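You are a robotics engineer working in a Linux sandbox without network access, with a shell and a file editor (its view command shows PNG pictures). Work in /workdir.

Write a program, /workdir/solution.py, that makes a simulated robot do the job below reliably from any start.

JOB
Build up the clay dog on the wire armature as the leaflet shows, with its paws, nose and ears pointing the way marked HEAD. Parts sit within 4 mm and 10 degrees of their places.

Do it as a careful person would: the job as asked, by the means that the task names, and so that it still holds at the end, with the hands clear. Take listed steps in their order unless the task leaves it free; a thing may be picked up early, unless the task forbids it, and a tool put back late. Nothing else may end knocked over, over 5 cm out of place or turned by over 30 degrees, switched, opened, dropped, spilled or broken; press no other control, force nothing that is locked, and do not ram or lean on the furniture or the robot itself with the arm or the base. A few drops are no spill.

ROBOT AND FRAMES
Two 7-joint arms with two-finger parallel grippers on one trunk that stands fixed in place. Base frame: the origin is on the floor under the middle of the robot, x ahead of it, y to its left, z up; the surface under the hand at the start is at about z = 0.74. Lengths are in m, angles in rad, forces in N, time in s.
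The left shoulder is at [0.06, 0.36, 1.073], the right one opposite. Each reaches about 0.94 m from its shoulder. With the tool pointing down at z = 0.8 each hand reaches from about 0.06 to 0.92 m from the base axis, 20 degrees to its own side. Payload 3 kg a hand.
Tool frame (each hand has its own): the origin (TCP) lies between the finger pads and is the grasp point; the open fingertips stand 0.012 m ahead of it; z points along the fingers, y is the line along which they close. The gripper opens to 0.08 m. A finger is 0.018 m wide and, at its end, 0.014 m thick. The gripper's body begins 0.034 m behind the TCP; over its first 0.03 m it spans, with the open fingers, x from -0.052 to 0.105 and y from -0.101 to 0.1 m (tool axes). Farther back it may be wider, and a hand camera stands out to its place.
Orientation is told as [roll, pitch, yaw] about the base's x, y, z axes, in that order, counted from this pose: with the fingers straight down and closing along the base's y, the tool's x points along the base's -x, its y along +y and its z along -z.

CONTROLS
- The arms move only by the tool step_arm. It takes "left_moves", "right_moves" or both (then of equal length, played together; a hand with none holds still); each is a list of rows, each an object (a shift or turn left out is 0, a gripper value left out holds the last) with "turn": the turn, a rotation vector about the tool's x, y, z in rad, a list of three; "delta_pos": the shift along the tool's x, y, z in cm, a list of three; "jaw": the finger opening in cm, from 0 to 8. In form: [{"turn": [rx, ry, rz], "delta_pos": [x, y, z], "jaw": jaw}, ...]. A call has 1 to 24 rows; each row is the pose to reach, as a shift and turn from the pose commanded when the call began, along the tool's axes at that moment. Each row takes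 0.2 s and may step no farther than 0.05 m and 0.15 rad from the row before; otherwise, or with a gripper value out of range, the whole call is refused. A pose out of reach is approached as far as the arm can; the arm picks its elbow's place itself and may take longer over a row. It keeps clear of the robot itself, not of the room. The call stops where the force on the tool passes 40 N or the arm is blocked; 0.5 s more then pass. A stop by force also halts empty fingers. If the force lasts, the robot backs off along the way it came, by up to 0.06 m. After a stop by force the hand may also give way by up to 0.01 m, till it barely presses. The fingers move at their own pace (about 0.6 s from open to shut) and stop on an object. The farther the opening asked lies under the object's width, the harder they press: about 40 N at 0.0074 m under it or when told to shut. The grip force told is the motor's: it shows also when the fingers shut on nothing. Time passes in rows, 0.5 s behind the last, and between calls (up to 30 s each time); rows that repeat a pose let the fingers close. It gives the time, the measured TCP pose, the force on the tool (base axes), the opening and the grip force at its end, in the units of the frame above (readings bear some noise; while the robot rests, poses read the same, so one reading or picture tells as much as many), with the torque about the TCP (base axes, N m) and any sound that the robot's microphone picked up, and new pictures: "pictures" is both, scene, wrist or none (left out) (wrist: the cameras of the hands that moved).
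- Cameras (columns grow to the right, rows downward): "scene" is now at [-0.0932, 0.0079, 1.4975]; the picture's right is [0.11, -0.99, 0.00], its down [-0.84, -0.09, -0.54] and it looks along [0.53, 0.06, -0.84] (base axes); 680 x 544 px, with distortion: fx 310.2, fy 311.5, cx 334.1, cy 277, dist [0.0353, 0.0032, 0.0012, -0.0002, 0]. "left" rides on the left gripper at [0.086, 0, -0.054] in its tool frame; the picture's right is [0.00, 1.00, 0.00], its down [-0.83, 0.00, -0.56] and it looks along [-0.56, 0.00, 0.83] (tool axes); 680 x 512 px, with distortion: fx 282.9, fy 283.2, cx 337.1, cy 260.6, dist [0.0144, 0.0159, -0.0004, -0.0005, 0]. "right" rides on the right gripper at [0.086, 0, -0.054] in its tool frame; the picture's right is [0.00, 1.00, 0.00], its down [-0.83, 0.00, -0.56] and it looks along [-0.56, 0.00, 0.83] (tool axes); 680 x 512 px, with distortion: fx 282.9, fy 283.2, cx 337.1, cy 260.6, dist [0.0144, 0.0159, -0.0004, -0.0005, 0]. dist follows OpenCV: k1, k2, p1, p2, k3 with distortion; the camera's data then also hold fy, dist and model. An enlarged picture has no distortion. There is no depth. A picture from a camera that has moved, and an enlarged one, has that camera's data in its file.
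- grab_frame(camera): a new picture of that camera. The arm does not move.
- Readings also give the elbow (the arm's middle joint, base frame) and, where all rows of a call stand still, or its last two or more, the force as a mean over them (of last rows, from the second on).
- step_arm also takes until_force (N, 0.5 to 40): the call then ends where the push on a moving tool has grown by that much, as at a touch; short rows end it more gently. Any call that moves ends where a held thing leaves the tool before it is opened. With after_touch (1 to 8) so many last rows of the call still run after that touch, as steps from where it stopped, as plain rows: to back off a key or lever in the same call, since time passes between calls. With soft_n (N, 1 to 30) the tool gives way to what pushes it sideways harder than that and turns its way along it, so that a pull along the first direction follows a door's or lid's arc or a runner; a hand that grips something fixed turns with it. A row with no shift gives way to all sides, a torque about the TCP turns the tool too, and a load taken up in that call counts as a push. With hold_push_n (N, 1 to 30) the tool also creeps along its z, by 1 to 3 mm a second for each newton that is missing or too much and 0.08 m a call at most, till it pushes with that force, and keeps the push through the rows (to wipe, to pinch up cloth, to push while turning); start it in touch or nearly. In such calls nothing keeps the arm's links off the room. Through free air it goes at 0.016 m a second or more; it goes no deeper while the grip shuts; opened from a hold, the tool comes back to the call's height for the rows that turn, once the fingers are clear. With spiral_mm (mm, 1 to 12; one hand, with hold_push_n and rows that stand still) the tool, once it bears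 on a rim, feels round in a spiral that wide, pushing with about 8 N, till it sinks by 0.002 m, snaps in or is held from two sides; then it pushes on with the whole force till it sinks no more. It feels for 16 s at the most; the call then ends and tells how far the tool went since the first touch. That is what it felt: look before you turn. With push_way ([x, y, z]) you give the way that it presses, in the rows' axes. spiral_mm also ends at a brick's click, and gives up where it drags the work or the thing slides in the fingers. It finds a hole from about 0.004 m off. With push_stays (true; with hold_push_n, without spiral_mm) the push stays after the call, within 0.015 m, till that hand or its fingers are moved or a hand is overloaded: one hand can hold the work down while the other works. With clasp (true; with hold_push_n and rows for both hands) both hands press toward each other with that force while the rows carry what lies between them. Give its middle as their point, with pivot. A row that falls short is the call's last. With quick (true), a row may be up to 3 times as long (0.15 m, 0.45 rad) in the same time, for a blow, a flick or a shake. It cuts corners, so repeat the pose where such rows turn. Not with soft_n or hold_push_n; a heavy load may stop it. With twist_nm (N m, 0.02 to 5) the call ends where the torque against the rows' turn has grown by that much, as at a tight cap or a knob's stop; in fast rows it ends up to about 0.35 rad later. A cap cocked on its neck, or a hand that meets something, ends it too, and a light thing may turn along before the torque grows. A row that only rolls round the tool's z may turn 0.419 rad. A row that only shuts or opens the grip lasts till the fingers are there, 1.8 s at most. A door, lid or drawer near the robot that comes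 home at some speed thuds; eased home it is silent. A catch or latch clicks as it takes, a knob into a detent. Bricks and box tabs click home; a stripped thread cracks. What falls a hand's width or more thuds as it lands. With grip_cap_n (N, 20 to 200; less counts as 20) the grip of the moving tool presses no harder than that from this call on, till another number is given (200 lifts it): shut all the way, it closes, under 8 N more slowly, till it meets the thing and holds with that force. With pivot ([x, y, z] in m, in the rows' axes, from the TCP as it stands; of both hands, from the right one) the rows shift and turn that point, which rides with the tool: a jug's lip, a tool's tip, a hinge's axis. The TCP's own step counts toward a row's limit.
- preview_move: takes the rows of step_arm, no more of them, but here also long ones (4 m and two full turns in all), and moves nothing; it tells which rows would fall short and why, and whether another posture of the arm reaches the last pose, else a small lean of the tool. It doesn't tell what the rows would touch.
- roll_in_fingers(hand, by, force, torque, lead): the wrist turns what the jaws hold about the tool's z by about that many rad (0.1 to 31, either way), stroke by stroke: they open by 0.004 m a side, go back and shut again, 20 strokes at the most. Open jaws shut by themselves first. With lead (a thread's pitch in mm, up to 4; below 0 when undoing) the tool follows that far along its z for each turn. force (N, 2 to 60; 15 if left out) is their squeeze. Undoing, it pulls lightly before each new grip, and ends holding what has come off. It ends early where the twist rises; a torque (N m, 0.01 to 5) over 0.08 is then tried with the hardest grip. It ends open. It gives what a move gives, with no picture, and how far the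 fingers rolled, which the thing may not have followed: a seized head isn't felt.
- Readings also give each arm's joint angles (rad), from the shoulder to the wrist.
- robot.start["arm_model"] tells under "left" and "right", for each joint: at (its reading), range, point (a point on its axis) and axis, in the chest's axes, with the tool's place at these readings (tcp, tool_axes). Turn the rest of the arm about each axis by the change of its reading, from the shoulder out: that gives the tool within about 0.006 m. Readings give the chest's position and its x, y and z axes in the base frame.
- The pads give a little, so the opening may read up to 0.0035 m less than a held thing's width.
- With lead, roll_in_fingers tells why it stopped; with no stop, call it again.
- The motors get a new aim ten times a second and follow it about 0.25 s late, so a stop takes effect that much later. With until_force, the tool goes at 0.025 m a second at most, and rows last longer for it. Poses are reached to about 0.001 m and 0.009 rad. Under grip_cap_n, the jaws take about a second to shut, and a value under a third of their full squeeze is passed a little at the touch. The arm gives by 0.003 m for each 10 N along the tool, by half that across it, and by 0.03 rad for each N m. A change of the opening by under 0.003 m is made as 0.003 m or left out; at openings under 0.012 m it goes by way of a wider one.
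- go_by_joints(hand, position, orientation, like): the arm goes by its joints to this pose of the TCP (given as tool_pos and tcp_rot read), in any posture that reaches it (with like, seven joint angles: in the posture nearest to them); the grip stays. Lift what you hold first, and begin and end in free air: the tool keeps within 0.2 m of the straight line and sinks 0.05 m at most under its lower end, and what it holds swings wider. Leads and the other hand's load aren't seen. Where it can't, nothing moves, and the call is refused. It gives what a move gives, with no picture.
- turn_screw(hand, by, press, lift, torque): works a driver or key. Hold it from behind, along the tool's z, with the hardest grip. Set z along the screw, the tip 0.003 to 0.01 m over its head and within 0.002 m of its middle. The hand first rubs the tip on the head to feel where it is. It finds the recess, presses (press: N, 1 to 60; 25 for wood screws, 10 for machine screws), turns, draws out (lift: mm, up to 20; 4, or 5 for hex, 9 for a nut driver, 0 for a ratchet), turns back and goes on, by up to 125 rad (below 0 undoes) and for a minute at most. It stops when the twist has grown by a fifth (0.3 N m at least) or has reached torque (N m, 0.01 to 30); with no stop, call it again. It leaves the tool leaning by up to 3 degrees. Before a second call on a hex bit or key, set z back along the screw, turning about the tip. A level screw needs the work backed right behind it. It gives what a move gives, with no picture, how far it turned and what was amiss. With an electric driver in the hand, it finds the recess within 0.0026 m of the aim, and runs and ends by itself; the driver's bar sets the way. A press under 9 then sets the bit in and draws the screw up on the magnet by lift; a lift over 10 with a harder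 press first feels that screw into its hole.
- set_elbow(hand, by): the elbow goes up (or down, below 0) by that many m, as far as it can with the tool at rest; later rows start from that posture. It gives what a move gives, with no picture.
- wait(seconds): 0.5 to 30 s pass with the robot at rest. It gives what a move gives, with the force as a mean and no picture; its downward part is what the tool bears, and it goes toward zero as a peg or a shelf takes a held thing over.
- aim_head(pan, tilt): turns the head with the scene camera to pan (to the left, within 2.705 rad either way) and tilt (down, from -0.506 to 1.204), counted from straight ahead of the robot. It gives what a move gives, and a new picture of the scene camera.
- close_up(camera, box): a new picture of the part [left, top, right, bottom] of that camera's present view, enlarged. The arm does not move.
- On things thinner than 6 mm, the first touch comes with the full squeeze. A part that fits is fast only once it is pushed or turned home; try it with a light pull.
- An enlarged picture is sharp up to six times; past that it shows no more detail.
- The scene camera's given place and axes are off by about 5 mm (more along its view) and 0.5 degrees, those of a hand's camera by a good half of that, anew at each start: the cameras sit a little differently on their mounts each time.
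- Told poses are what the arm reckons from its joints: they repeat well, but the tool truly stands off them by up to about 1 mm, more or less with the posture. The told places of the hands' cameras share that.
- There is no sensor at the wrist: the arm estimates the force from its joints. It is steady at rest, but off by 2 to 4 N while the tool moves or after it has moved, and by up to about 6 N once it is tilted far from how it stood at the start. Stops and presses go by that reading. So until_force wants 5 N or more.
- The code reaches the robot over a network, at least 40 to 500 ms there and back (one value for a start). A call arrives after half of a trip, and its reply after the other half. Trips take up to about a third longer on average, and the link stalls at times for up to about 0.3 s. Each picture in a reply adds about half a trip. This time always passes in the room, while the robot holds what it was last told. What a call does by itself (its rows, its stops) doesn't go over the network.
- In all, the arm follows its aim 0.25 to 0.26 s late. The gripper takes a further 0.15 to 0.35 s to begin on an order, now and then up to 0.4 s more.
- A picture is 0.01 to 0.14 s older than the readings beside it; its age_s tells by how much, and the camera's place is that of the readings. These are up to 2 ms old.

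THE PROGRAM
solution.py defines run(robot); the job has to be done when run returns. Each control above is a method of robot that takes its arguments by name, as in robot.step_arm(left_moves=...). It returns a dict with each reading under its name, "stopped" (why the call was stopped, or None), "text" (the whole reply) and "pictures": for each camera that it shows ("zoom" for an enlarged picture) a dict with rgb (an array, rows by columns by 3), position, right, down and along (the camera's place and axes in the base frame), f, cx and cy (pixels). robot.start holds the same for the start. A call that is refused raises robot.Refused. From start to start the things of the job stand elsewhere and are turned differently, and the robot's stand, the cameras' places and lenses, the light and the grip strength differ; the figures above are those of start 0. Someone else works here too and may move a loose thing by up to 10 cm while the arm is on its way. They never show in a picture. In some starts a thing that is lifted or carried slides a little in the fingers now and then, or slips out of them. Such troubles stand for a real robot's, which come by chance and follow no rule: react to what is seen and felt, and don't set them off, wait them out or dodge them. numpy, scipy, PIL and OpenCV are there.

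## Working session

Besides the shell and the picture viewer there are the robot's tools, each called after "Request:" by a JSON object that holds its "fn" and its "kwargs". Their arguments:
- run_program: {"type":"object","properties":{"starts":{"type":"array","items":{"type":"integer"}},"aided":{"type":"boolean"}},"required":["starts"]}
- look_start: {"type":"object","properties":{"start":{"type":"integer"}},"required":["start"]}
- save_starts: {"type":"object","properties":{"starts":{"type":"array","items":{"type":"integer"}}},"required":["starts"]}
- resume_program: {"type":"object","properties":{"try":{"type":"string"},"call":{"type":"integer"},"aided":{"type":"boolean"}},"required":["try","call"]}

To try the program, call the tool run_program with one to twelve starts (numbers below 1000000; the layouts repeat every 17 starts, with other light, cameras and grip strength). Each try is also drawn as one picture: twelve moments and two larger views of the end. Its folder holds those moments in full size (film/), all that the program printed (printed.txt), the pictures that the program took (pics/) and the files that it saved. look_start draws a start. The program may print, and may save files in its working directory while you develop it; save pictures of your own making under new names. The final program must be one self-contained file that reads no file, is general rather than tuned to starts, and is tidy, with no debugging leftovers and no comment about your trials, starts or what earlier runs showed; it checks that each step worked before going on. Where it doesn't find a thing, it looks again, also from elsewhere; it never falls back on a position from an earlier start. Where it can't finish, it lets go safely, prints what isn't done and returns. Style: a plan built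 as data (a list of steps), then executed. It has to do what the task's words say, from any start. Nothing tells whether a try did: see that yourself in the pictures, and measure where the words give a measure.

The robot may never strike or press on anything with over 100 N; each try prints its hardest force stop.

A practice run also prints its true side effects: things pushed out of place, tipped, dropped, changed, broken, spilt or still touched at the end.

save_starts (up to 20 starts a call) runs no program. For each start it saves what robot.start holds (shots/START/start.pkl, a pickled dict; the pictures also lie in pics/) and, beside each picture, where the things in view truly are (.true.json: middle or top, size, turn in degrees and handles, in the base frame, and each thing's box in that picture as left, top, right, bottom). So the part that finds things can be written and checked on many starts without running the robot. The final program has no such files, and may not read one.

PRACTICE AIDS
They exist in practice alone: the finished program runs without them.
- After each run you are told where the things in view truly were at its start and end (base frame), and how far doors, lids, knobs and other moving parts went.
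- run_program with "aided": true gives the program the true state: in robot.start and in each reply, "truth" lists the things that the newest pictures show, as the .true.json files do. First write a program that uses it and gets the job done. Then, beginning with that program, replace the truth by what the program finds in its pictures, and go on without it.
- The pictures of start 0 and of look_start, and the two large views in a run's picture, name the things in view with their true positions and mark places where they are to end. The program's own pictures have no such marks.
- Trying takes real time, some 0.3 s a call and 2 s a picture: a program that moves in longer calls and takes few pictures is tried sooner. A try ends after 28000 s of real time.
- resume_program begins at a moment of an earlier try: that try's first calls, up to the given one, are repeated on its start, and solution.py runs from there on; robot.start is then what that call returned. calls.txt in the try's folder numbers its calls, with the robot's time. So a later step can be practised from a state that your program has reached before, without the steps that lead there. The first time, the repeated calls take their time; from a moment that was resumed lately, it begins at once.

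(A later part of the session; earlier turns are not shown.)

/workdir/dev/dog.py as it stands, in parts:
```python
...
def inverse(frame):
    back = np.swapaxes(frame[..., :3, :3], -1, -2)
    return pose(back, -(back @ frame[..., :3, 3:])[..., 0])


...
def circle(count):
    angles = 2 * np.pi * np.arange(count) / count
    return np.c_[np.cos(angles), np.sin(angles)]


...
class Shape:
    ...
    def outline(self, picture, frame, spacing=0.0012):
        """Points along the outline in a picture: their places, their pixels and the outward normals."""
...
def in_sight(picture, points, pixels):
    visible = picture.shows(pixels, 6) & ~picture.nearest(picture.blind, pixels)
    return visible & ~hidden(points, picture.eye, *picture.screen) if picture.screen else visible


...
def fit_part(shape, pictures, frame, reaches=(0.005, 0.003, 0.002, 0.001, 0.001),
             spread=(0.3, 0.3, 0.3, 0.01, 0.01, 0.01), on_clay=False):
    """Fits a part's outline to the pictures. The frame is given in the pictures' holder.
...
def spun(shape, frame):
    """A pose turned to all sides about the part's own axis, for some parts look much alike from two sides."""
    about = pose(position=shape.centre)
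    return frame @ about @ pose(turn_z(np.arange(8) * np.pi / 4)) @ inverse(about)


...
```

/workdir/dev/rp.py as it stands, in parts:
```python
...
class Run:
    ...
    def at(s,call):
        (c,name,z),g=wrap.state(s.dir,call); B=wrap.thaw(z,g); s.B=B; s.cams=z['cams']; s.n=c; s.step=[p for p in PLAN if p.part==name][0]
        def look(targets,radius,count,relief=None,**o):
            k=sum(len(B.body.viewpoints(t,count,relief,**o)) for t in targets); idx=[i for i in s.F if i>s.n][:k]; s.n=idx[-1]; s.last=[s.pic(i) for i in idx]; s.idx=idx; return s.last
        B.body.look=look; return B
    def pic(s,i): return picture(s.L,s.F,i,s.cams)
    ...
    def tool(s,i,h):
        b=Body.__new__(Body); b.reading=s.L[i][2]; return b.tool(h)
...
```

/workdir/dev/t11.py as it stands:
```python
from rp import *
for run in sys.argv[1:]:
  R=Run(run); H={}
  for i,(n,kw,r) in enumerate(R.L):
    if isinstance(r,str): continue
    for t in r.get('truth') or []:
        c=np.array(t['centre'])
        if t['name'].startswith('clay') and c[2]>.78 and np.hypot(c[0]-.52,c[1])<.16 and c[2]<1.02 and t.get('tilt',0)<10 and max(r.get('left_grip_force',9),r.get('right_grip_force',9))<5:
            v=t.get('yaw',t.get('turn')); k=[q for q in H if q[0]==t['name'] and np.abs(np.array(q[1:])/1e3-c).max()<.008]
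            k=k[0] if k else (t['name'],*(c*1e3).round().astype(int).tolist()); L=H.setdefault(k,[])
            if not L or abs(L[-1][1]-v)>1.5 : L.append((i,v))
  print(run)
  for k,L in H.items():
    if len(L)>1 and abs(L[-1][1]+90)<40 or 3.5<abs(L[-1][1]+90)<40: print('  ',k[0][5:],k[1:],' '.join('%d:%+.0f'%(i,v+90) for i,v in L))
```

```bash
cd /workdir/runs; for s in 136 137 140 141 147 148; do echo $s; grep -E " (move|measure|inspect) ear" 016_start$s/log.txt | cut -c1-180; done; cd ../dev; python3 t11.py 136 137 141 147 148 | grep -E "^1|ear|head"
```

```text
136
1455 2507s c169 move ear stage 4.7 r w15 | (0.393 0.349) up100 tilt+25 roll -0 az 176 c0.0 drop0 | (0.355 -0.404) up 98 tilt+23 roll +7 az  -3 c0.8 drop3
1475 2564s c169 measure ear right [-0.1, 0.1, 2.9, 0.1, -0.0, -0.6] 0.95
1516 2628s c179 move ear seat 13.0 r w15 | (0.357 -0.404) up100 tilt+55 roll -4 az  -3 c0.0 drop0 | (0.491 0.071) up  0 tilt-45 roll +0 az   7 c0.2 drop1
1535 2671s c179 measure ear right [1.1, 1.9, -2.8, -0.2, -0.7, 0.7] 0.96
1563 2720s c180 inspect ear [0.4, 0.7, -5.3, 0.3, -0.2, -0.1] 0.57
1594 2770s c183 inspect ear [0.0, -0.3, 0.0, -0.4, 0.2, 0.1] 0.58
1610 2794s c195 move ear stage 7.8 l w10 | (0.526 0.380) up  1 tilt+30 roll +1 az -10 c0.0 drop0 | (0.356 0.345) up  0 tilt+30 roll +0 az -10 c0.0 drop0
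1629 2842s c196 measure ear left [-0.3, 0.2, 2.3, -0.3, -0.4, 0.2] 0.98
1655 2886s c198 move ear seat 1.3 r w15 | (0.355 0.343) up  1 tilt -0 roll +0 az  65 c0.0 drop0 | (0.512 0.070) up  0 tilt +0 roll +0 az 140 c0.0 drop0
1675 2921s c198 measure ear right [-1.1, -0.7, 4.0, 0.8, 0.8, -0.3] 0.96
1704 2964s c199 inspect ear [-0.1, 0.4, 3.3, 0.0, -0.3, -0.2] 0.63
137
1393 2380s c163 move ear seat 1.4 r w15 | (0.300 0.198) up  0 tilt -0 roll +0 az 125 c0.0 drop0 | (0.489 0.073) up  0 tilt +0 roll +0 az -35 c0.0 drop0
1413 2418s c164 measure ear right [-0.5, -0.4, -5.6, 0.8, 0.2, 0.1] 0.97
1442 2464s c164 inspect ear [-0.2, 0.5, 11.9, -0.3, 0.7, -0.2] 0.62
1473 2513s c166 inspect ear [0.5, 0.1, -5.1, -0.4, -0.1, -0.0] 0.59
1505 2563s c169 inspect ear [-0.5, 0.0, 7.0, 0.3, -0.1, 0.0] 0.61
1537 2614s c172 inspect ear [0.5, -0.0, -7.1, 0.3, 0.2, -0.0] 0.6
1569 2664s c175 inspect ear [-0.5, 0.1, 4.5, -0.1, -0.2, 0.0] 0.62
1601 2712s c178 inspect ear [0.8, 0.3, -9.0, -0.2, -0.6, -0.1] 0.61
1633 2762s c181 inspect ear [-0.1, -0.1, 1.2, 0.3, -0.1, 0.1] 0.62
1649 2784s c183 move ear seat 1.6 r w15 | (0.303 0.143) up  0 tilt +0 roll +0 az 110 c0.0 drop0 | (0.510 0.074) up  0 tilt +0 roll +0 az -35 c0.0 drop0
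1669 2824s c183 measure ear right [-0.6, -0.1, 1.5, 0.7, 0.5, -1.0] 0.99
1698 2873s c184 inspect ear [-0.4, 0.6, 0.6, -0.2, -0.2, -0.2] 0.6
140
1698 2914s c189 move ear seat 1.8 r w15 | (0.424 0.371) up  0 tilt-15 roll +0 az  58 c0.0 drop0 | (0.492 0.070) up  0 tilt-15 roll +0 az 126 c0.2 drop1
1717 2951s c190 measure ear right [-2.1, -0.9, 1.7, 0.7, 0.2, -0.0] 0.98
1745 2994s c190 inspect ear [-0.4, 0.2, 2.1, -0.1, -0.5, -0.1] 0.64
141
1687 3145s c198 move ear seat 1.1 l w15 | (0.613 0.464) up  0 tilt +0 roll +0 az -75 c0.0 drop0 | (0.538 0.170) up  0 tilt +0 roll +0 az -35 c0.0 drop0
1707 3186s c198 measure ear left [-0.0, 0.6, -3.4, 0.5, 0.5, -1.3] 0.97
1736 3235s c199 inspect ear [0.2, 0.4, -0.3, -0.0, -0.3, -0.1] 0.67
1752 3260s c200 move ear seat 2.1 r w16 | (0.457 0.177) up  0 tilt +0 roll +0 az -13 c0.0 drop0 | (0.559 0.171) up  0 tilt +0 roll +0 az-140 c0.0 drop0
1772 3300s c201 measure ear right [-0.2, -0.2, 1.0, 0.1, -0.2, -0.5] 0.93
1801 3352s c201 inspect ear [-0.2, 0.4, -0.6, 0.3, -0.4, -0.2] 0.51
147
1505 2637s c183 move ear seat 1.3 l w15 | (0.607 0.443) up  1 tilt +0 roll -0 az-166 c0.0 drop0 | (0.638 0.122) up  0 tilt +0 roll +0 az -36 c0.0 drop0
1525 2689s c183 measure ear left [-0.9, 0.2, 5.7, 1.0, 1.2, 0.2] 0.96
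1554 2736s c184 inspect ear [-0.1, 0.4, 3.4, 0.6, 0.6, -0.2] 0.6
1586 2790s c187 inspect ear [0.6, -0.0, -5.9, 0.1, 0.2, -0.2] 0.58
1618 2840s c189 inspect ear [-0.2, 0.1, 6.7, 0.0, -0.2, 0.1] 0.58
1650 2891s c192 inspect ear [-0.3, 0.2, 3.6, -0.2, -0.2, -0.0] 0.58
1666 2914s c194 move ear seat 7.7 l w16 | (0.783 0.369) up  1 tilt -0 roll +0 az  -1 c2.2 drop0 | (0.659 0.122) up  0 tilt +0 roll +0 az  24 c0.0 drop0
1685 2952s c195 measure ear left [0.6, 0.7, -0.5, 0.1, -0.3, -0.4] 0.98
1714 3001s c195 inspect ear [0.1, 0.3, 1.7, 0.1, 0.9, -0.1] 0.68
148
1656 2677s c154 move ear seat 1.7 r w15 | (0.520 0.138) up  0 tilt -0 roll +0 az -34 c0.0 drop0 | (0.591 0.071) up  0 tilt +0 roll +0 az 130 c0.0 drop0
1675 2712s c155 measure ear right [-0.6, -0.2, -3.6, -0.3, -0.3, 0.3] 0.97
1704 2756s c155 inspect ear [0.0, 0.2, 1.0, 0.2, 0.2, -0.1] 0.54
1720 2777s c162 move ear stage 2.3 l w14 | (0.579 0.398) up  1 tilt+15 roll +0 az -83 c0.0 drop0 | (0.470 0.301) up  0 tilt+15 roll +0 az -83 c0.0 drop0
1740 2821s c162 measure ear left [-1.2, 0.3, 1.2, -1.0, -0.6, 0.7] 0.97
1765 2863s c164 move ear seat 1.7 l w15 | (0.471 0.302) up  0 tilt+15 roll +0 az -46 c0.0 drop0 | (0.612 0.072) up  0 tilt+15 roll +0 az -27 c0.0 drop0
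1785 2903s c165 measure ear left [0.2, 0.2, -0.3, 0.1, 0.1, -0.5] 0.97
1814 2949s c166 inspect ear [-0.3, 0.0, -0.2, 0.5, -0.4, 0.0] 0.58
136
137
   head (499, 93, 983) 1339:+3 1579:+5
   ear (489, 72, 1008) 1420:+14 1451:+0 1483:+7 1515:-1 1547:+4 1579:-1 1611:+8
141
147
148
   ear (590, 71, 1008) 1682:+7
```

```bash
cd /workdir/dev; export OMP_NUM_THREADS=1 OPENBLAS_NUM_THREADS=1; cat > m1.py <<'E'
from rp import *
def measures(R,name):
    for l in open(R.dir+'/log.txt'):
        m=re.match(r'(\d+) .* measure (.*) (left|right) (\[.*\]) (.*)',l)
        if m and m[2]==name:
            n=int(m[1]); B=R.at(n); h=m[3]; P=[]
            for i in [i for i in R.F if i<=n][-3:]:
                p=R.pic(i); t=R.tool(i-1,h); p.holder,p.screen=t,(t,R.L[i-1][2][h+'_grip_width']); P.append(p)
            g=max(i for i in range(n) if R.L[i][0]=='step_arm' and R.L[i][1].get(h+'_moves',[{}])[0].get('jaw')==0)
            yield n,h,B,P,g,l
if __name__=='__main__':
  out=[]
  for run in ('136','148','147'):
    R=Run(run)
    for n,h,B,P,g,l in list(measures(R,'back strip'))[:2]:
        sh=B.shapes['back strip']; part=[p for p in B.scene.loose if p.shape.name=='back strip'][0]; held=inverse(R.tool(g,h))@part.frame
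        F=[fit_part(sh,P,f) for f in spun(sh,held)[::4]]; print(run,n,[round(f.match,2) for f in F],l[-20:].strip())
        if len(out)<6 and run!='147' and n in(1127,1031): out+=[(p,F[0]) for p in P]
  ims=[]
  for p,q in out:
    im=p.rgb.copy(); pts,px,_=q.shape.outline(p,p.holder@q.frame,.002)
    for u in px[in_sight(p,pts,px)]: cv2.circle(im,tuple(u.round().astype(int)),2,(0,255,255),-1)
    ims.append(cv2.resize(im,(440,330),interpolation=cv2.INTER_AREA))
  cv2.imwrite('/workdir/v/a.png',np.vstack([np.hstack(ims[:3]),np.hstack(ims[3:])])[...,::-1])
E
python3 m1.py
```

```text
136 1127 [np.float64(0.68), np.float64(0.71)] 4, -0.2, -1.0] 0.71
136 1189 [np.float64(0.87), np.float64(0.76)] .3, 0.2, -1.2] 0.87
148 1031 [np.float64(0.47), np.float64(0.49)] 0, -0.4, -0.2] 0.48
148 1093 [np.float64(0.48), np.float64(0.46)] .8, -0.1, 0.1] 0.48
147 1190 [np.float64(0.58), np.float64(0.6)] 5, -0.2, -0.7] 0.61
147 1252 [np.float64(0.86), np.float64(0.83)] .4, -0.3, 0.4] 0.86
```

View /workdir/v/a.png

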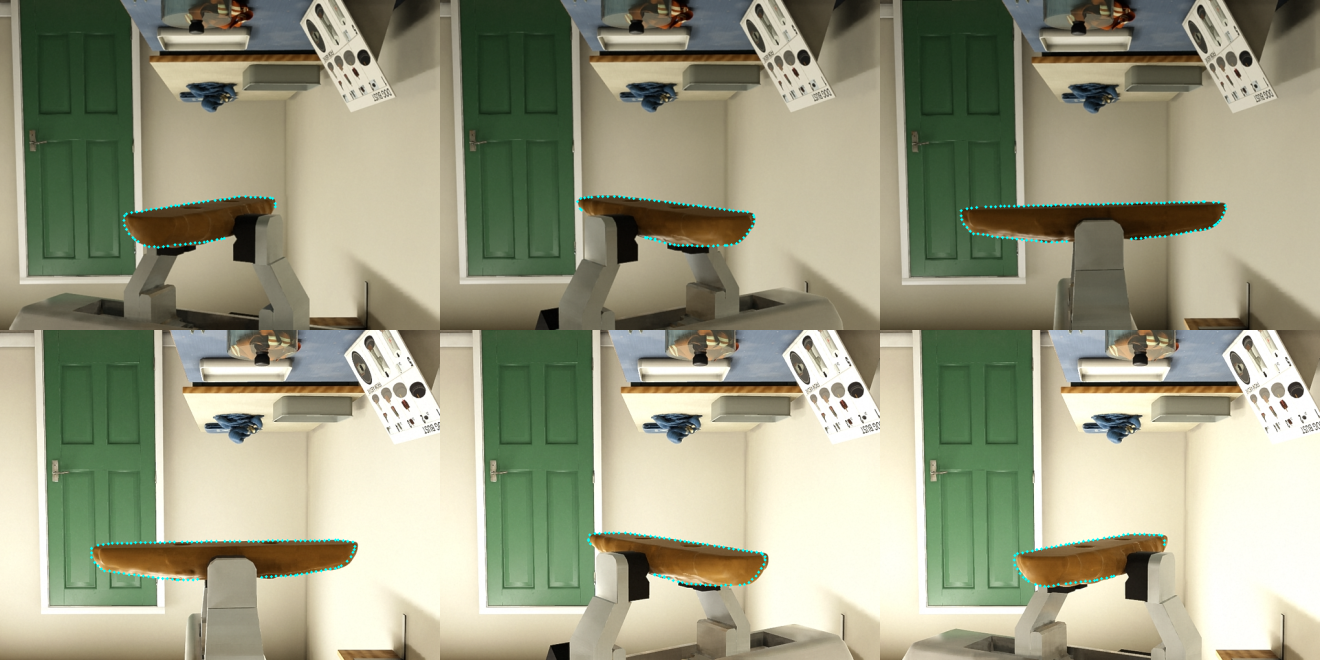

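```bash
cd /workdir; ls; ls src dev; wc -l src/*.py; cat src/a_head.py
```

```text
dev
dev.txt
pics
runs
shots
solution.py
src
src_015
start0
v
dev:
__pycache__
b1.py
b2.py
b3.py
ba.py
ba2.py
build.py
c1.py
dog.py
ed.py
fit2.py
fit3.py
fitmodel.py
g1.py
g2.py
g3.py
g4.py
i1.py
i2.py
lib.py
m1.py
mod
mon.sh
off.py
p1.py
p2.py
p3.py
p4.py
p5.py
p6.py
p7.py
phys.py
r1.py
rec.py
rp.py
scan.py
ses
shape.py
split.py
t1.py
t10.py
t11.py
t12.py
t13.py
t14.py
t15.py
t2.py
t3.py
t4.py
t5.py
t6.py
t7.py
t8.py
t9.py
v1.py
v10.py
v11.py
v2.py
v3.py
v4.py
v5.py
v6.py
v7.py
v7.sh
v8.py
v9.py
vis.py
wrap.py

src:
a_head.py
c_shape.py
d_picture.py
e_armature.py
e_fit.py
f_scene.py
k_plan.py
m_robot.py
p_build.py
z_dev.py
  270 src/a_head.py
  119 src/c_shape.py
   99 src/d_picture.py
  107 src/e_armature.py
  153 src/e_fit.py
  172 src/f_scene.py
  240 src/k_plan.py
  171 src/m_robot.py
  351 src/p_build.py
    4 src/z_dev.py
 1686 total
"""Builds the clay dog on its wire armature.

The hand cameras map the table, find the armature and tell each clay part by its outline. For each
step of PLAN a grip is sought that is free both where the part lies and at its seat; if there is
none, the part is first set down in a better way. The other hand's camera then measures how the part
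sits in the fingers, the part is lowered onto its wire or peg, and its place is checked in pictures.

Lengths are in metres and angles in radians, unless noted. The armature's frame lies in the middle
of the board's top, with x toward HEAD. A part's frame lies between its holes on its underside, with
the armature's axes once the part is in place.
"""
from collections import namedtuple
from contextlib import contextmanager, suppress
from functools import cached_property, lru_cache
from itertools import product

import cv2
import numpy as np
from scipy import ndimage
from scipy.spatial import ConvexHull, cKDTree
from scipy.spatial.transform import Rotation

# The leaflet. Seats and the top of the wire or peg are in mm in the armature's frame; "on" names the
# part whose pegs carry this one. A part that "spins" may be put on any way round and turned afterwards.
Step = namedtuple("Step", "part seats peg_top on spins", defaults=[None, False])
PLAN = [
    Step("front paw", [(55, 14.5, 0), (55, -14.5, 0)], 139),
    Step("hind paw", [(-68, 14.5, 0), (-68, -14.5, 0)], 139),
    Step("upper foreleg", [(55, 14.5, 51.8), (55, -14.5, 51.8)], 139),
    Step("thigh", [(-68, 14.5, 54.1), (-68, -14.5, 54.1)], 139),
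    Step("rump", [(-68, 0, 104.2)], 139),
    Step("breast", [(55, 0, 100.5)], 139),
    Step("ribcage", [(2, 0, 94.3)], 124),
    Step("back strip", [(-13.8, 0.5, 152.4)], 160, "ribcage"),
    Step("tail", [(-79.6, 0, 151.8)], 165.5, "rump"),
    Step("neck", [(63, 0, 152.3)], 172, "breast"),
    Step("head", [(74, 0, 196.4)], 212, "neck", spins=True),
    Step("ear", [(70.7, 10.5, 225.6), (70.7, -10.5, 225.6)], 234.2, "head", spins=True),
]

# Moves are sought with ever more leeway: the highest cost, the height above its seat from which a part
# may slide down by itself, and how often it may be set down on the table first.
LEEWAYS = [(9, 0.02, 1), (14, 0.02, 3), (24, 0.06, 3)]

# The workplace.
TABLE, MAT_TOP, BOARD_TOP, TALLEST = 0.740, 0.752, 0.768, 1.07
AREA = np.array([[0.14, -0.62], [0.98, 0.62]])
BOARD = np.array([[0.125, 0.055, 0], [-0.125, 0.055, 0], [-0.125, -0.055, 0], [0.125, -0.055, 0]])
WIRES = np.array([[0.055, 0.0145, 0], [0.055, -0.0145, 0], [-0.068, 0.0145, 0], [-0.068, -0.0145, 0]])
WIRE_TOP = 0.139
POST = np.array([0.002, 0, 0])
POST_BLOCKS = [(0.004, 0.004, 0, 0.091), (0.013, 0.01, 0.091, 0.094), (0.003, 0.003, 0.094, 0.124)]
TRAVEL = 1.19                           # height of the tool for long moves and for most pictures
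PARK_AT = np.array([0.36, 0.62, TRAVEL])
SHOW_AT = np.array([0.5, 0.27, 1.17])   # where the left hand shows a part to the right one's camera

# The robot. The hand is a set of boxes in the tool frame: low corner, high corner, and the finger
# (-1 or 1) that the box moves with.
SIDE = {"left": 1, "right": -1}
OTHER = {"left": "right", "right": "left"}
HAND = [
    ((-0.009, 0, -0.008), (0.009, 0.015, 0.012), 1),
    ((-0.009, -0.015, -0.008), (0.009, 0, 0.012), -1),
    ((-0.0105, 0.003, -0.034), (0.0105, 0.027, -0.008), 1),
    ((-0.0105, -0.027, -0.034), (0.0105, -0.003, -0.008), -1),
    ((-0.021, -0.102, -0.06), (0.021, 0.102, -0.033), 0),
    ((-0.032, -0.104, -0.125), (0.032, 0.104, -0.06), 0),
    ((-0.052, -0.016, -0.078), (-0.03, 0.016, -0.042), 0),
    ((0.068, -0.014, -0.081), (0.106, 0.014, -0.046), 0),
    ((0.02, -0.006, -0.095), (0.08, 0.006, -0.072), 0),
    ((-0.048, -0.088, -0.16), (0.048, 0.088, -0.1), 0),
]
POINTING_DOWN = np.diag([-1.0, 1.0, -1.0])
CAMERA_AT = np.array([0.0865, 0, -0.054])
CAMERA_AXES = np.array([[0, 1, 0], [-0.8271, 0, -0.5622], [-0.5622, 0, 0.8271]]).T
FULL_OPEN = 0.08
GRIP_FORCE = 25
UP = np.array([0.0, 0.0, 1.0])


# ---------------------------------------------------------------------------------------- geometry

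def pose(rotation=np.eye(3), position=np.zeros(3)):
    rotation, position = np.asarray(rotation), np.asarray(position)
    result = np.zeros(np.broadcast_shapes(rotation.shape[:-2], position.shape[:-1]) + (4, 4))
    result[..., :3, :3], result[..., :3, 3], result[..., 3, 3] = rotation, position, 1
    return result


def inverse(frame):
    back = np.swapaxes(frame[..., :3, :3], -1, -2)
    return pose(back, -(back @ frame[..., :3, 3:])[..., 0])


def apply(frame, points):
    if frame.ndim == 2:
        return points @ frame[:3, :3].T + frame[:3, 3]
    return points @ np.swapaxes(frame[:, :3, :3], 1, 2) + frame[:, None, :3, 3]


def turn(vector):
    return Rotation.from_rotvec(vector).as_matrix()


def turn_z(angle):
    return turn(np.multiply.outer(angle, UP))


def turn_vector(rotation):
    return Rotation.from_matrix(rotation).as_rotvec()


def heading(frame):
    return np.arctan2(frame[1, 0] - frame[0, 1], frame[0, 0] + frame[1, 1])


def raised(frame, height):
    return pose(position=np.multiply.outer(height, UP)) @ frame


def unit(vectors):
    return vectors / (np.linalg.norm(vectors, axis=-1, keepdims=True) + 1e-15)


def circle(count):
    angles = 2 * np.pi * np.arange(count) / count
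    return np.c_[np.cos(angles), np.sin(angles)]


def sphere(count):
    """Directions spread evenly, the first one straight up."""
    heights, angles = np.linspace(1, -1, count), 2.39996 * np.arange(count)
    return np.c_[np.sqrt(1 - heights ** 2)[:, None] * np.c_[np.cos(angles), np.sin(angles)], heights]


def righting(ways):
    """The least rotations that make these directions point up."""
    axes = unit(np.cross(ways, UP) + [1e-9, 0, 0])
    return turn(axes * np.arccos(np.clip(ways[..., 2:], -1, 1)))


def grid(*axes):
    return np.stack(np.meshgrid(*axes, indexing="ij"), -1)


def disc(radius):
    steps = np.arange(-int(radius), int(radius) + 1)
    return (np.linalg.norm(grid(steps, steps), axis=2) <= radius).astype(np.uint8)


def thinned(points, spacing):
    """Indices of one point in each cube of that size."""
    return np.unique(np.floor(points / spacing).astype(int) @ [1 << 40, 1 << 20, 1], return_index=True)[1]


def facing(azimuth, tilt=0.0):
    """Tool axes with the camera looking toward the azimuth and the fingers tilted that way."""
    return turn_z(azimuth) @ turn([0, -tilt, 0]) @ POINTING_DOWN


def between(start, goal, step, angle=0.13):
    """Evenly spaced poses on the straight way from start to goal, the goal included."""
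    spin, shift = turn_vector(start[:3, :3].T @ goal[:3, :3]), goal[:3, 3] - start[:3, 3]
    count = int(max(np.linalg.norm(shift) / step, np.linalg.norm(spin) / angle)) + 1
    shares = np.arange(1, count + 1)[:, None] / count
    return pose(start[:3, :3] @ turn(shares * spin), start[:3, 3] + shares * shift)


def hand_boxes(opening):
    return np.array([[low, high] + np.array([0, side * opening / 2, 0]) for low, high, side in HAND])


def hidden(points, eye, tool, opening, margin=0.0015):
    """Which of the points a hand hides from the eye."""
    boxes, local = hand_boxes(opening), apply(inverse(tool), points)
    way = apply(inverse(tool), eye) - local + 1e-12
    first, second = (boxes[:, None, 0] - margin - local) / way, (boxes[:, None, 1] + margin - local) / way
    enter, leave = np.minimum(first, second).max(2), np.maximum(first, second).min(2)
    return ((enter < leave) & (leave > 0) & (enter < 1)).any(0)


class Arm:
    """The kinematics of one arm, for many postures at once."""

    REST = np.array([0, 0, 0, 2.2, 0, 1.0, -0.8])
    WEIGHT = np.array([0.3, 0.1, 1, 0.05, 1, 0.3, 0.1])

    def __init__(self, start, hand):
        model, self.side = start["arm_model"][hand], SIDE[hand]
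        chest = pose(np.transpose(start["chest axes"]), start["chest position"])
        self.zero, (self.low, self.high) = np.array(model["at"]), np.transpose(model["range"])
        self.points = apply(chest, np.array(model["point"]))
        self.axes = unit(np.array(model["axis"]) @ chest[:3, :3].T)
        self.cross = np.cross(np.eye(3), self.axes[:, None])
        self.tool = chest @ pose(turn(turn_vector(np.transpose(model["tool_axes"]))), model["tcp"])

    def forward(self, joints):
        """The tool's poses, and a point on each joint's axis with that axis."""
        angles = (joints - self.zero)[..., None, None]
        turns = np.eye(3) + np.sin(angles) * self.cross + (1 - np.cos(angles)) * (self.cross @ self.cross)
        rotation, shift, points, axes = np.eye(3)[None], np.zeros((len(joints), 3)), [], []
        for joint in range(7):
            points.append(rotation @ self.points[joint] + shift)
            rotation = rotation @ turns[:, joint]
            axes.append(rotation @ self.axes[joint])
            shift = points[-1] - rotation @ self.points[joint]
        return pose(rotation, shift) @ self.tool, np.stack(points, 1), np.stack(axes, 1)

    def strain(self, joints):
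        """How awkward postures are (far from rest, near a limit, wrist straight), and the gradient."""
        over = np.maximum(joints - self.high + 0.45, 0) - np.maximum(self.low + 0.45 - joints, 0)
        over[:, 5] -= np.maximum(0.5 - joints[:, 5], 0)
        away = joints - self.REST
        return (self.WEIGHT * away ** 2 + 20 * over ** 2).sum(1), self.WEIGHT * away + 20 * over

    def solve(self, goals, joints, rounds=50, ease=0.25):
        """Postures that reach the goals, sought from the given ones, and their strain (inf: not reached)."""
        for left in range(rounds, 0, -1):
            tool, points, axes = self.forward(joints)
            spin = turn_vector(goals[:, :3, :3] @ np.swapaxes(tool[:, :3, :3], 1, 2))
            error = np.hstack([goals[:, :3, 3] - tool[:, :3, 3], 0.3 * spin])[..., None]
            rates = np.concatenate([np.cross(axes, tool[:, None, :3, 3] - points), 0.3 * axes], 2)
            jacobian = np.swapaxes(rates, 1, 2)
            wish = -np.clip(self.strain(joints)[1] * ease * (left > 8), -0.15, 0.15)[..., None]
            rest = np.linalg.solve(jacobian @ rates + 2e-4 * np.eye(6), error - jacobian @ wish)
            change = (wish + rates @ rest)[..., 0]
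            change *= np.minimum(1, 0.4 / (np.abs(change).max(1, keepdims=True) + 1e-9))
            joints = np.clip(joints + change, self.low + 0.06, self.high - 0.06)
        return joints, np.where(np.linalg.norm(error, axis=(1, 2)) < 1e-3, self.strain(joints)[0], np.inf)

    def best(self, goals):
        """The easiest posture for each goal, and its strain."""
        seeds = self.REST + np.outer([-1.8, 0, 1.8], np.eye(7)[6])
        joints, strain = self.solve(np.repeat(goals, 3, 0), np.tile(seeds, (len(goals), 1)))
        pick = 3 * np.arange(len(goals)) + strain.reshape(-1, 3).argmin(1)
        return joints[pick], strain[pick]

    def balls(self, joints):
        """Centres and radii of balls that enclose the wrist and the forearm, which bulges inward."""
        tool, points, axes = self.forward(joints)
        wrist, flange, up = points[:, 5], points[:, 6], -tool[:, :3, 2]
        back, inward = self.side * axes[:, 4], -self.side * axes[:, 5]
        centres = [flange + 0.05 * up, flange + 0.12 * up, wrist, wrist + 0.075 * inward,
                   wrist + 0.08 * (back + inward), wrist + 0.16 * back + 0.05 * inward, wrist + 0.24 * back,
                   wrist + 0.32 * back]
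        return np.stack(centres, 1), np.array([0.06, 0.06, 0.07, 0.075, 0.07, 0.08, 0.085, 0.085])

    @cached_property
    def parked(self):
        return self.best(pose(facing(0), [PARK_AT * [1, self.side, 1]]))[0][0]

    def cramped(self, joints):
        """Whether postures bring the hand or the forearm near a pedestal or near the other, parked arm."""
        def with_hand(postures):
            (centres, radii), tool = self.balls(postures), self.forward(postures)[0]
            hand = apply(tool, np.array([[0, -0.05, -0.08], [0, 0.05, -0.08], [0.06, 0, -0.06], [0, 0, -0.02]]))
            return np.hstack([centres, hand]), np.r_[radii, [0.07] * 4]
        (centres, radii), (parked, sizes) = with_hand(joints), with_hand(self.parked[None])
        pedestal = self.points[0] + np.outer([-0.24, -0.12, 0], UP)
        others = np.vstack([pedestal, np.vstack([pedestal, parked[0]]) * [1, -1, 1]])
        sizes = np.r_[[0.085] * 3, [0.12] * 3, sizes + 0.02]
        return (np.linalg.norm(centres[:, :, None] - others, axis=3) < radii[:, None] + sizes).any((1, 2))

    def above(self, goals):
        """Poses at travel height over the goals, drawn in or out to where the arm reaches well."""
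        tops = raised(goals, TRAVEL - goals[:, 2, 3])
        out = tops[:, :2, 3] - 0.2 * tops[:, :2, 2] - self.points[0, :2]
        radius = np.linalg.norm(out, axis=1, keepdims=True)
        tops[:, :2, 3] += out * (np.clip(radius, 0.36, 0.64) / radius - 1)
        return tops
```

```bash
cd /workdir; cat src/p_build.py
```

```text
# -------------------------------------------------------------------------------------------- work

class Builder:
    """Carries out the steps of the plan."""

    ATTEMPTS = 12
    SEARCH = np.c_[np.vstack([[0, 0], 0.002 * circle(6)]), np.zeros(7)]

    def __init__(self, robot):
        self.body = Body(robot)
        self.shapes = {name: Shape(name) for name in MODELS}
        self.scene = None
        self.offsets = {hand: np.zeros(3) for hand in SIDE}
        self.shunned = []

    # Looking.

    def overview(self, **options):
        rows = [[np.array([x, y, MAT_TOP]) for y in (-0.4, -0.14, 0.14, 0.4)] for x in (0.34, 0.64, 0.88)]
        return self.body.look(rows[0] + rows[1], 0.24, 4, **options) + self.body.look(rows[2], 0.24, 1, **options)

    def map_table(self):
        for elevations in ((42, 55, 75), (48, 65, 85)):
            pictures = self.overview(elevations=elevations)
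            for camera in self.body.cameras.values():
                camera.learn_colour([picture for picture in pictures if picture.camera is camera] or pictures)
            armature = find_armature(pictures)
            if armature is not None:
                break
        else:
            raise Unfinished("the armature was not found")
        self.scene = Scene(pictures, armature, self.shapes)
        near = {hand: self.near_views(hand) for hand in SIDE}
        self.scene.armature = fit_armature(pictures + sum(near.values(), []), armature, (0.004, 0.002, 0.002))[0]
        for hand, views in near.items():
            self.offsets[hand] = sum(picture.shift for picture in views) / (len(views) + 1) * np.array([1, 1, 0])
        self.scene.survey(pictures, AREA[0] + 0.03, AREA[1] - 0.03)

    def near_views(self, hand):
        """Pictures of the armature from close by, which also show by how much this arm errs there."""
        body, relief = self.body, self.scene.relief()
        place = Place(None, raised(self.scene.armature, 0.06), relief)
        axes = facing(np.arange(6) * np.pi / 3 + np.pi / 6)
        views = pose(axes, axes @ (-0.24 * CAMERA_AXES[:, 2] - CAMERA_AT))
        pictures = []
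        for view, joints, cost in zip(views, *place.postures(body.arms[hand], views)):
            blocked = place.lift(relief.widened(0.015), BODY_SKIN, view[:3, :3], view[None, :3, 3], np.zeros(1))
            if cost < 2 and not blocked:
                with suppress(Trouble):
                    body.come_down(hand, joints, place.frame @ view, 0)
                    body.wait()
                    pictures.append(body.picture(hand, place.frame[:3, 3], 0.11))
        return pictures

    def look_around(self, spot, reach, views=5):
        pictures = self.body.look([spot], reach + 0.025, views, self.scene.relief())
        self.scene.survey(pictures, spot[:2] - reach, spot[:2] + reach, spot if reach < 0.1 else None)
        return pictures

    def find(self, name):
        """The loose parts of that name, seen from close by. If one is not where it was, the search widens."""
        def known():
            return [part for part in self.scene.loose if part.shape.name == name]
        expected = sum(len(step.seats) for step in PLAN if step.part == name)
        expected -= sum(part.shape.name == name for part in self.scene.built)
        for search in range(4):
            spots, found = [part.centre for part in known()], []
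            for spot in spots:
                pictures = self.look_around(spot, 0.06)
                for part in known():
                    if np.abs(part.centre - spot)[:2].max() < 0.06:
                        views = best_views(pictures, part.skin)
                        found.append(best_fit(part.shape, views, spun(part.shape, part.frame)))
                        self.scene.loose[self.scene.loose.index(part)] = found[-1]
            found = [part for part in known() if part in found]
            if len(found) >= expected or found and search >= 2:
                return found
            if search == 0 and spots:
                for spot in spots:
                    self.look_around(spot, 0.15, 6)
            if search < 3 and (search or len(known()) < expected):
                pictures = self.overview(elevations=np.array([42, 55, 75]) + 4 * search)
                self.scene.survey(pictures, AREA[0] + 0.03, AREA[1] - 0.03)
                for lump in lumps(self.scene.strays)[-3:]:
                    if len(lump) > 30 and len(known()) < expected:
                        self.look_around(lump.mean(0), 0.06, 6)
        raise Unfinished(f"the {name} was not found")

    def measure(self, hand, shape, grip):
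        """Shows the held part to the other hand's camera from three sides. Gives the true grip."""
        body, other = self.body, OTHER[hand]
        spot = SHOW_AT * [1, SIDE[hand], 1]
        shown = body.arms[hand].best(pose(facing(0), [spot]))[0][0]
        axes = facing(SIDE[hand] * np.pi / 2, np.radians(60))
        stand = pose(axes, [spot - 0.02 * UP - axes @ (0.235 * CAMERA_AXES[:, 2] + CAMERA_AT)])
        postures = [np.r_[shown[:6], roll] for roll in (-2.9, -0.8, 1.3)]
        postures = postures if body.joints(hand)[6] < -0.8 else postures[::-1]
        body.travel(hand, postures[0])
        body.swing(other, body.arms[other].best(stand)[0][0])
        pictures, held = [], inverse(grip)
        for posture in postures:
            if pictures:
                body.swing(hand, posture)
            body.wait()
            tool = body.tool(hand)
            pictures.append(body.picture(other, apply(tool @ held, shape.centre), shape.radius + 0.015))
            pictures[-1].holder, pictures[-1].screen = tool, (tool, body.opening(hand))
        part = best_fit(shape, pictures, spun(shape, held))
        if part.match < 0.7:
            pivots = pose(turn(np.outer([0, -0.3, 0.3, -0.7, 0.7], [0, 1, 0]))) @ held
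            slid = best_fit(shape, pictures, pivots, reaches=(0.012, 0.012, 0.008, 0.005, 0.003, 0.002, 0.001))
            part = max(part, slid, key=lambda fit: fit.match)
        note("measure", shape.name, hand, six(held, part.frame), round(part.match, 2))
        if part.match < 0.5:
            raise Trouble(f"the {shape.name} is not seen in the fingers")
        return inverse(part.frame)

    def inspect(self, step, frame):
        """Where a part is that has been let go at this pose on the armature; None if it is not there."""
        scene, shape = self.scene, self.shapes[step.part]
        centre = apply(frame, shape.centre)
        pictures = self.body.look([centre], shape.radius + 0.02, 6, scene.relief(), elevations=(24, 33, 42, 55, 75))
        for picture in pictures:
            scene.mark_blind(picture, centre)
        turned = frame @ pose(turn_z(np.radians([0, -15, 15, -35, 35])))
        part = best_fit(shape, pictures, turned, reaches=(0.003, 0.002, 0.0015, 0.001, 0.001),
                        spread=(0.02, 0.02, 0.2, 0.0015, 0.0015, 0.0015), on_clay=not step.on)
        note("inspect", shape.name, six(frame, part.frame), round(part.match, 2))
        match = fit_part(shape, pictures, part.frame, reaches=(0.001,), on_clay=True).match
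        return part if match > 0.3 and all(is_there(part, picture) for picture in pictures) else None

    # Choosing.

    def seats(self, step):
        """The seats of a step that are still empty. Those on another part's pegs follow that part."""
        base = self.scene.armature
        if step.on:
            carrier = next(part for part in self.scene.built if part.shape.name == step.on)
            meant = np.array(next(other for other in PLAN if other.part == step.on).seats[0]) / 1000
            base = carrier.frame @ pose(position=-meant)
        angle = np.clip(heading(inverse(self.scene.armature) @ base), -0.05, 0.05)
        return [pose(turn_z(angle) @ self.scene.armature[:3, :3], spot) for spot in apply(base, np.array(step.seats) / 1000)
                if not any(part.shape.name == step.part and np.linalg.norm(part.frame[:3, 3] - spot) < 0.01
                           for part in self.scene.built)]

    def choose(self, step, parts):
        """The next move: to a seat if a good grip allows it, else to the table to make room for one.

        Of a pair, one that does not stand upright goes first, while both seats are still free."""
        scene, arms, shape = self.scene, self.body.arms, self.shapes[step.part]
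        starts = [Place(shape, part.frame, scene.relief(part), self.shunned) for part in parts]
        starts = [start for start in starts if not start.covered()]
        lying = [start for start in starts if start.frame[2, 2] < 0.7]
        for start in starts:
            move = start.frame[2, 2] < -0.7 and find_tipping(arms, start, scene.free_spots(start), 9)
            if move:
                return move
        relief, entry = scene.relief(), step.peg_top / 1000 - step.seats[0][2] / 1000
        for group, (limit, drop, depth) in product(filter(None, [lying, starts]), LEEWAYS):
            goals, turned = ([Place(shape, seat @ pose(turn_z(angle)), relief, self.shunned, min(drop, entry / 3), entry)
                              for angle in np.radians(angles) for seat in self.seats(step)]
                             for angles in ([0], [40, -40, 80, -80, 120, -120, 160, -160] * step.spins))
            move = cheapest_move(arms, group, goals, limit)
            for start in group:
                move = move or find_staging(arms, start, goals, scene.free_spots(start), limit, depth)
            for goal in turned:
                move = move or cheapest_move(arms, group, [goal], limit)
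            if move:
                return move
        for start in lying:
            move = find_tipping(arms, start, scene.free_spots(start), 14)
            if move:
                return move
        distances = [min(cKDTree(part.skin).query(other.skin[::10])[0].min() for part in parts)
                     for other in scene.loose]
        for distance, other in sorted(zip(distances, scene.loose), key=lambda pair: pair[0]):
            if distance < 0.07 and other not in parts:
                start = Place(other.shape, other.frame, scene.relief(other), self.shunned)
                move = not start.covered() and find_staging(arms, start, [], scene.free_spots(start), 16)
                if move:
                    return move
        raise Trouble(f"no grip was found on the {parts[0].shape.name}")

    # Handling.

    def aim(self, hand, tool):
        return pose(position=-self.offsets[hand]) @ tool

    @contextmanager
    def trying(self, tool):
        """Remembers a tool pose as one to avoid if trouble arises with it."""
        try:
            yield tool
        except Trouble:
            self.shunned.append(tool)
            raise

    def grasp(self, move):
        body, hand, shape = self.body, move.hand, move.start.shape
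        part = Part(shape, move.start.frame)
        with self.trying(self.aim(hand, part.frame @ move.grip)) as tool:
            body.come_down(hand, move.joints, tool, 0.1, jaw=move.opening)
            picture = body.picture(hand, part.centre, shape.radius + 0.02, fingers=True)
            self.scene.mark_blind(picture)
            if not is_there(part, picture):
                raise Trouble(f"the {shape.name} is no longer where it was")
            body.reach(hand, raised(tool, 0.015), until_force=8)
            body.reach(hand, tool, step=0.004, until_force=8)
            body.set_jaw(hand, 0)
            note("grasp", round(1e3 * move.width, 1), round(1e3 * body.opening(hand), 1), six(tool, body.tool(hand)))
            if not -0.005 < body.opening(hand) - move.width < 0.004:
                body.set_jaw(hand, move.opening)
                raise Trouble(f"the fingers missed the {shape.name}")

    def lower(self, move, grip):
        """Lowers the held part to its goal, feeling for the wire or peg if there is one."""
        body, hand, goal, entry = self.body, move.hand, move.goal, move.goal.entry
        for judged, width in ((grip, body.opening(hand) + 0.001), (move.grip, move.width)):
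            cost, opening, drop = goal.judge(judged[:3, :3], judged[None, :3, 3], np.array([width]), goal.drop + 0.003)[:, 0]
            joints, strain = goal.postures(body.arms[hand], judged[None])
            if cost + strain[0] < np.inf and alike(judged, grip):
                break
        else:
            self.shunned.append(move.start.frame @ move.grip)
            raise Trouble(f"the {goal.shape.name} sits badly in the fingers")
        with self.trying(self.aim(hand, goal.frame @ grip)) as tool:
            body.come_down(hand, joints[0], tool, entry + 0.02)
            for shift in self.SEARCH:
                line = pose(position=shift) @ tool
                body.reach(hand, raised(line, entry + 0.004), step=0.01)
                note(" hover", six(raised(line, entry + 0.004), body.tool(hand)))
                stopped = body.slide(hand, raised(line, max(entry - 0.009, drop - 0.001)), step=0.002, until_force=7)
                height = body.tool(hand)[2, 3] - tool[2, 3]
                note(" peck", round(1e3 * (entry - height), 1), stopped and stopped[:40], body.reading[hand + "_wrist_force"])
                if not body.holds(hand):
                    raise Trouble(f"the {goal.shape.name} slipped")
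                if not entry or height < entry - 0.004:
                    break
                body.reach(hand, raised(body.tool(hand), 0.004), step=0.01)
            else:
                return False
            if entry - 0.009 > drop - 0.001:
                stopped = body.slide(hand, raised(line, drop - 0.001), step=0.005, until_force=10)
                note(" down", round(1e3 * drop), six(raised(line, drop - 0.001), body.tool(hand)), stopped and stopped[:40], body.reading[hand + "_wrist_force"])
        self.let_go(hand, opening)
        return True

    def let_go(self, hand, opening):
        self.body.set_jaw(hand, opening)
        self.body.slide(hand, raised(self.body.tool(hand), 0.03), step=0.01)
        self.body.rise(hand)

    def put_back(self, move):
        """Sets a part that is still in the fingers down where it was taken."""
        body, hand = self.body, move.hand
        if body.holds(hand):
            tool = self.aim(hand, move.start.frame @ move.grip)
            with suppress(Trouble):
                body.come_down(hand, move.joints, tool, 0.06)
                body.slide(hand, tool, step=0.004, until_force=6)
        self.let_go(hand, move.opening + 0.004)

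    def carry(self, move):
        """Takes a part that is in the fingers to its goal; if that fails, back to where it was."""
        body, hand, shape = self.body, move.hand, move.start.shape
        try:
            body.slide(hand, raised(body.tool(hand), 0.03), step=0.015) or body.rise(hand)
            grip = move.grip
            for _ in range(3):
                if not body.holds(hand):
                    raise Trouble(f"the {shape.name} slipped")
                grip = self.measure(hand, shape, grip)
                if self.lower(move, grip):
                    return
            raise Trouble(f"the {shape.name} does not go on")
        except Trouble:
            self.put_back(move)
            raise

    def straighten(self, step, part):
        """Turns a part on its wire or peg until it points the right way. Gives where it is then."""
        scene = self.scene
        for _ in range(7):
            error = heading(inverse(scene.armature) @ part.frame)
            if abs(error) < np.radians(4):
                break
            start, goal = (Place(part.shape, part.frame @ pose(turn_z(angle)), scene.relief(), self.shunned)
                           for angle in (0, np.clip(-error, -1, 1)))
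            move = find_move(self.body.arms, start, goal, 20)
            if move is None:
                break
            with suppress(Trouble):
                self.grasp(move)
                self.body.slide(move.hand, self.aim(move.hand, goal.frame @ move.grip), until_force=10)
            self.let_go(move.hand, move.opening)
            part = self.inspect(step, goal.frame) or part
        return part

    def attempt(self, step):
        """Makes one move toward a step of the plan."""
        scene, move = self.scene, self.choose(step, self.find(step.part))
        shape, frame = move.goal.shape, move.goal.frame
        note("move", shape.name, "seat" if move.goal.entry else "stage", move)
        self.grasp(move)
        try:
            self.carry(move)
        except Trouble:
            if not (move.goal.entry and self.inspect(step, frame)):
                raise
        scene.loose = [part for part in scene.loose if part.frame is not move.start.frame]
        if not move.goal.entry:
            scene.loose.append(Part(shape, frame))
            return
        part = self.inspect(step, frame)
        if part is None:
            raise Trouble(f"the {shape.name} is not seen on its seat")
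        scene.built.append(self.straighten(step, part))

    def build(self, step):
        for _ in range(self.ATTEMPTS * len(step.seats)):
            try:
                self.attempt(step)
            except Trouble as trouble:
                print(f"Trying again, as {trouble}.")
            if not self.seats(step):
                return
        raise Unfinished(f"the {step.part} could not be put on")

    def withdraw(self):
        for hand in SIDE:
            with suppress(Trouble):
                self.body.rise(hand)
        for hand in SIDE:
            with suppress(Trouble):
                self.body.park(hand)


def run(robot):
    builder, steps = Builder(robot), list(PLAN)
    try:
        builder.withdraw()
        builder.map_table()
        while steps:
            builder.build(steps[0])
            steps.pop(0)
        print("The dog is built.")
    except Unfinished as reason:
        print(f"Stopped, as {reason}. Not done: {', '.join(step.part for step in steps)}.")
    builder.withdraw()
```

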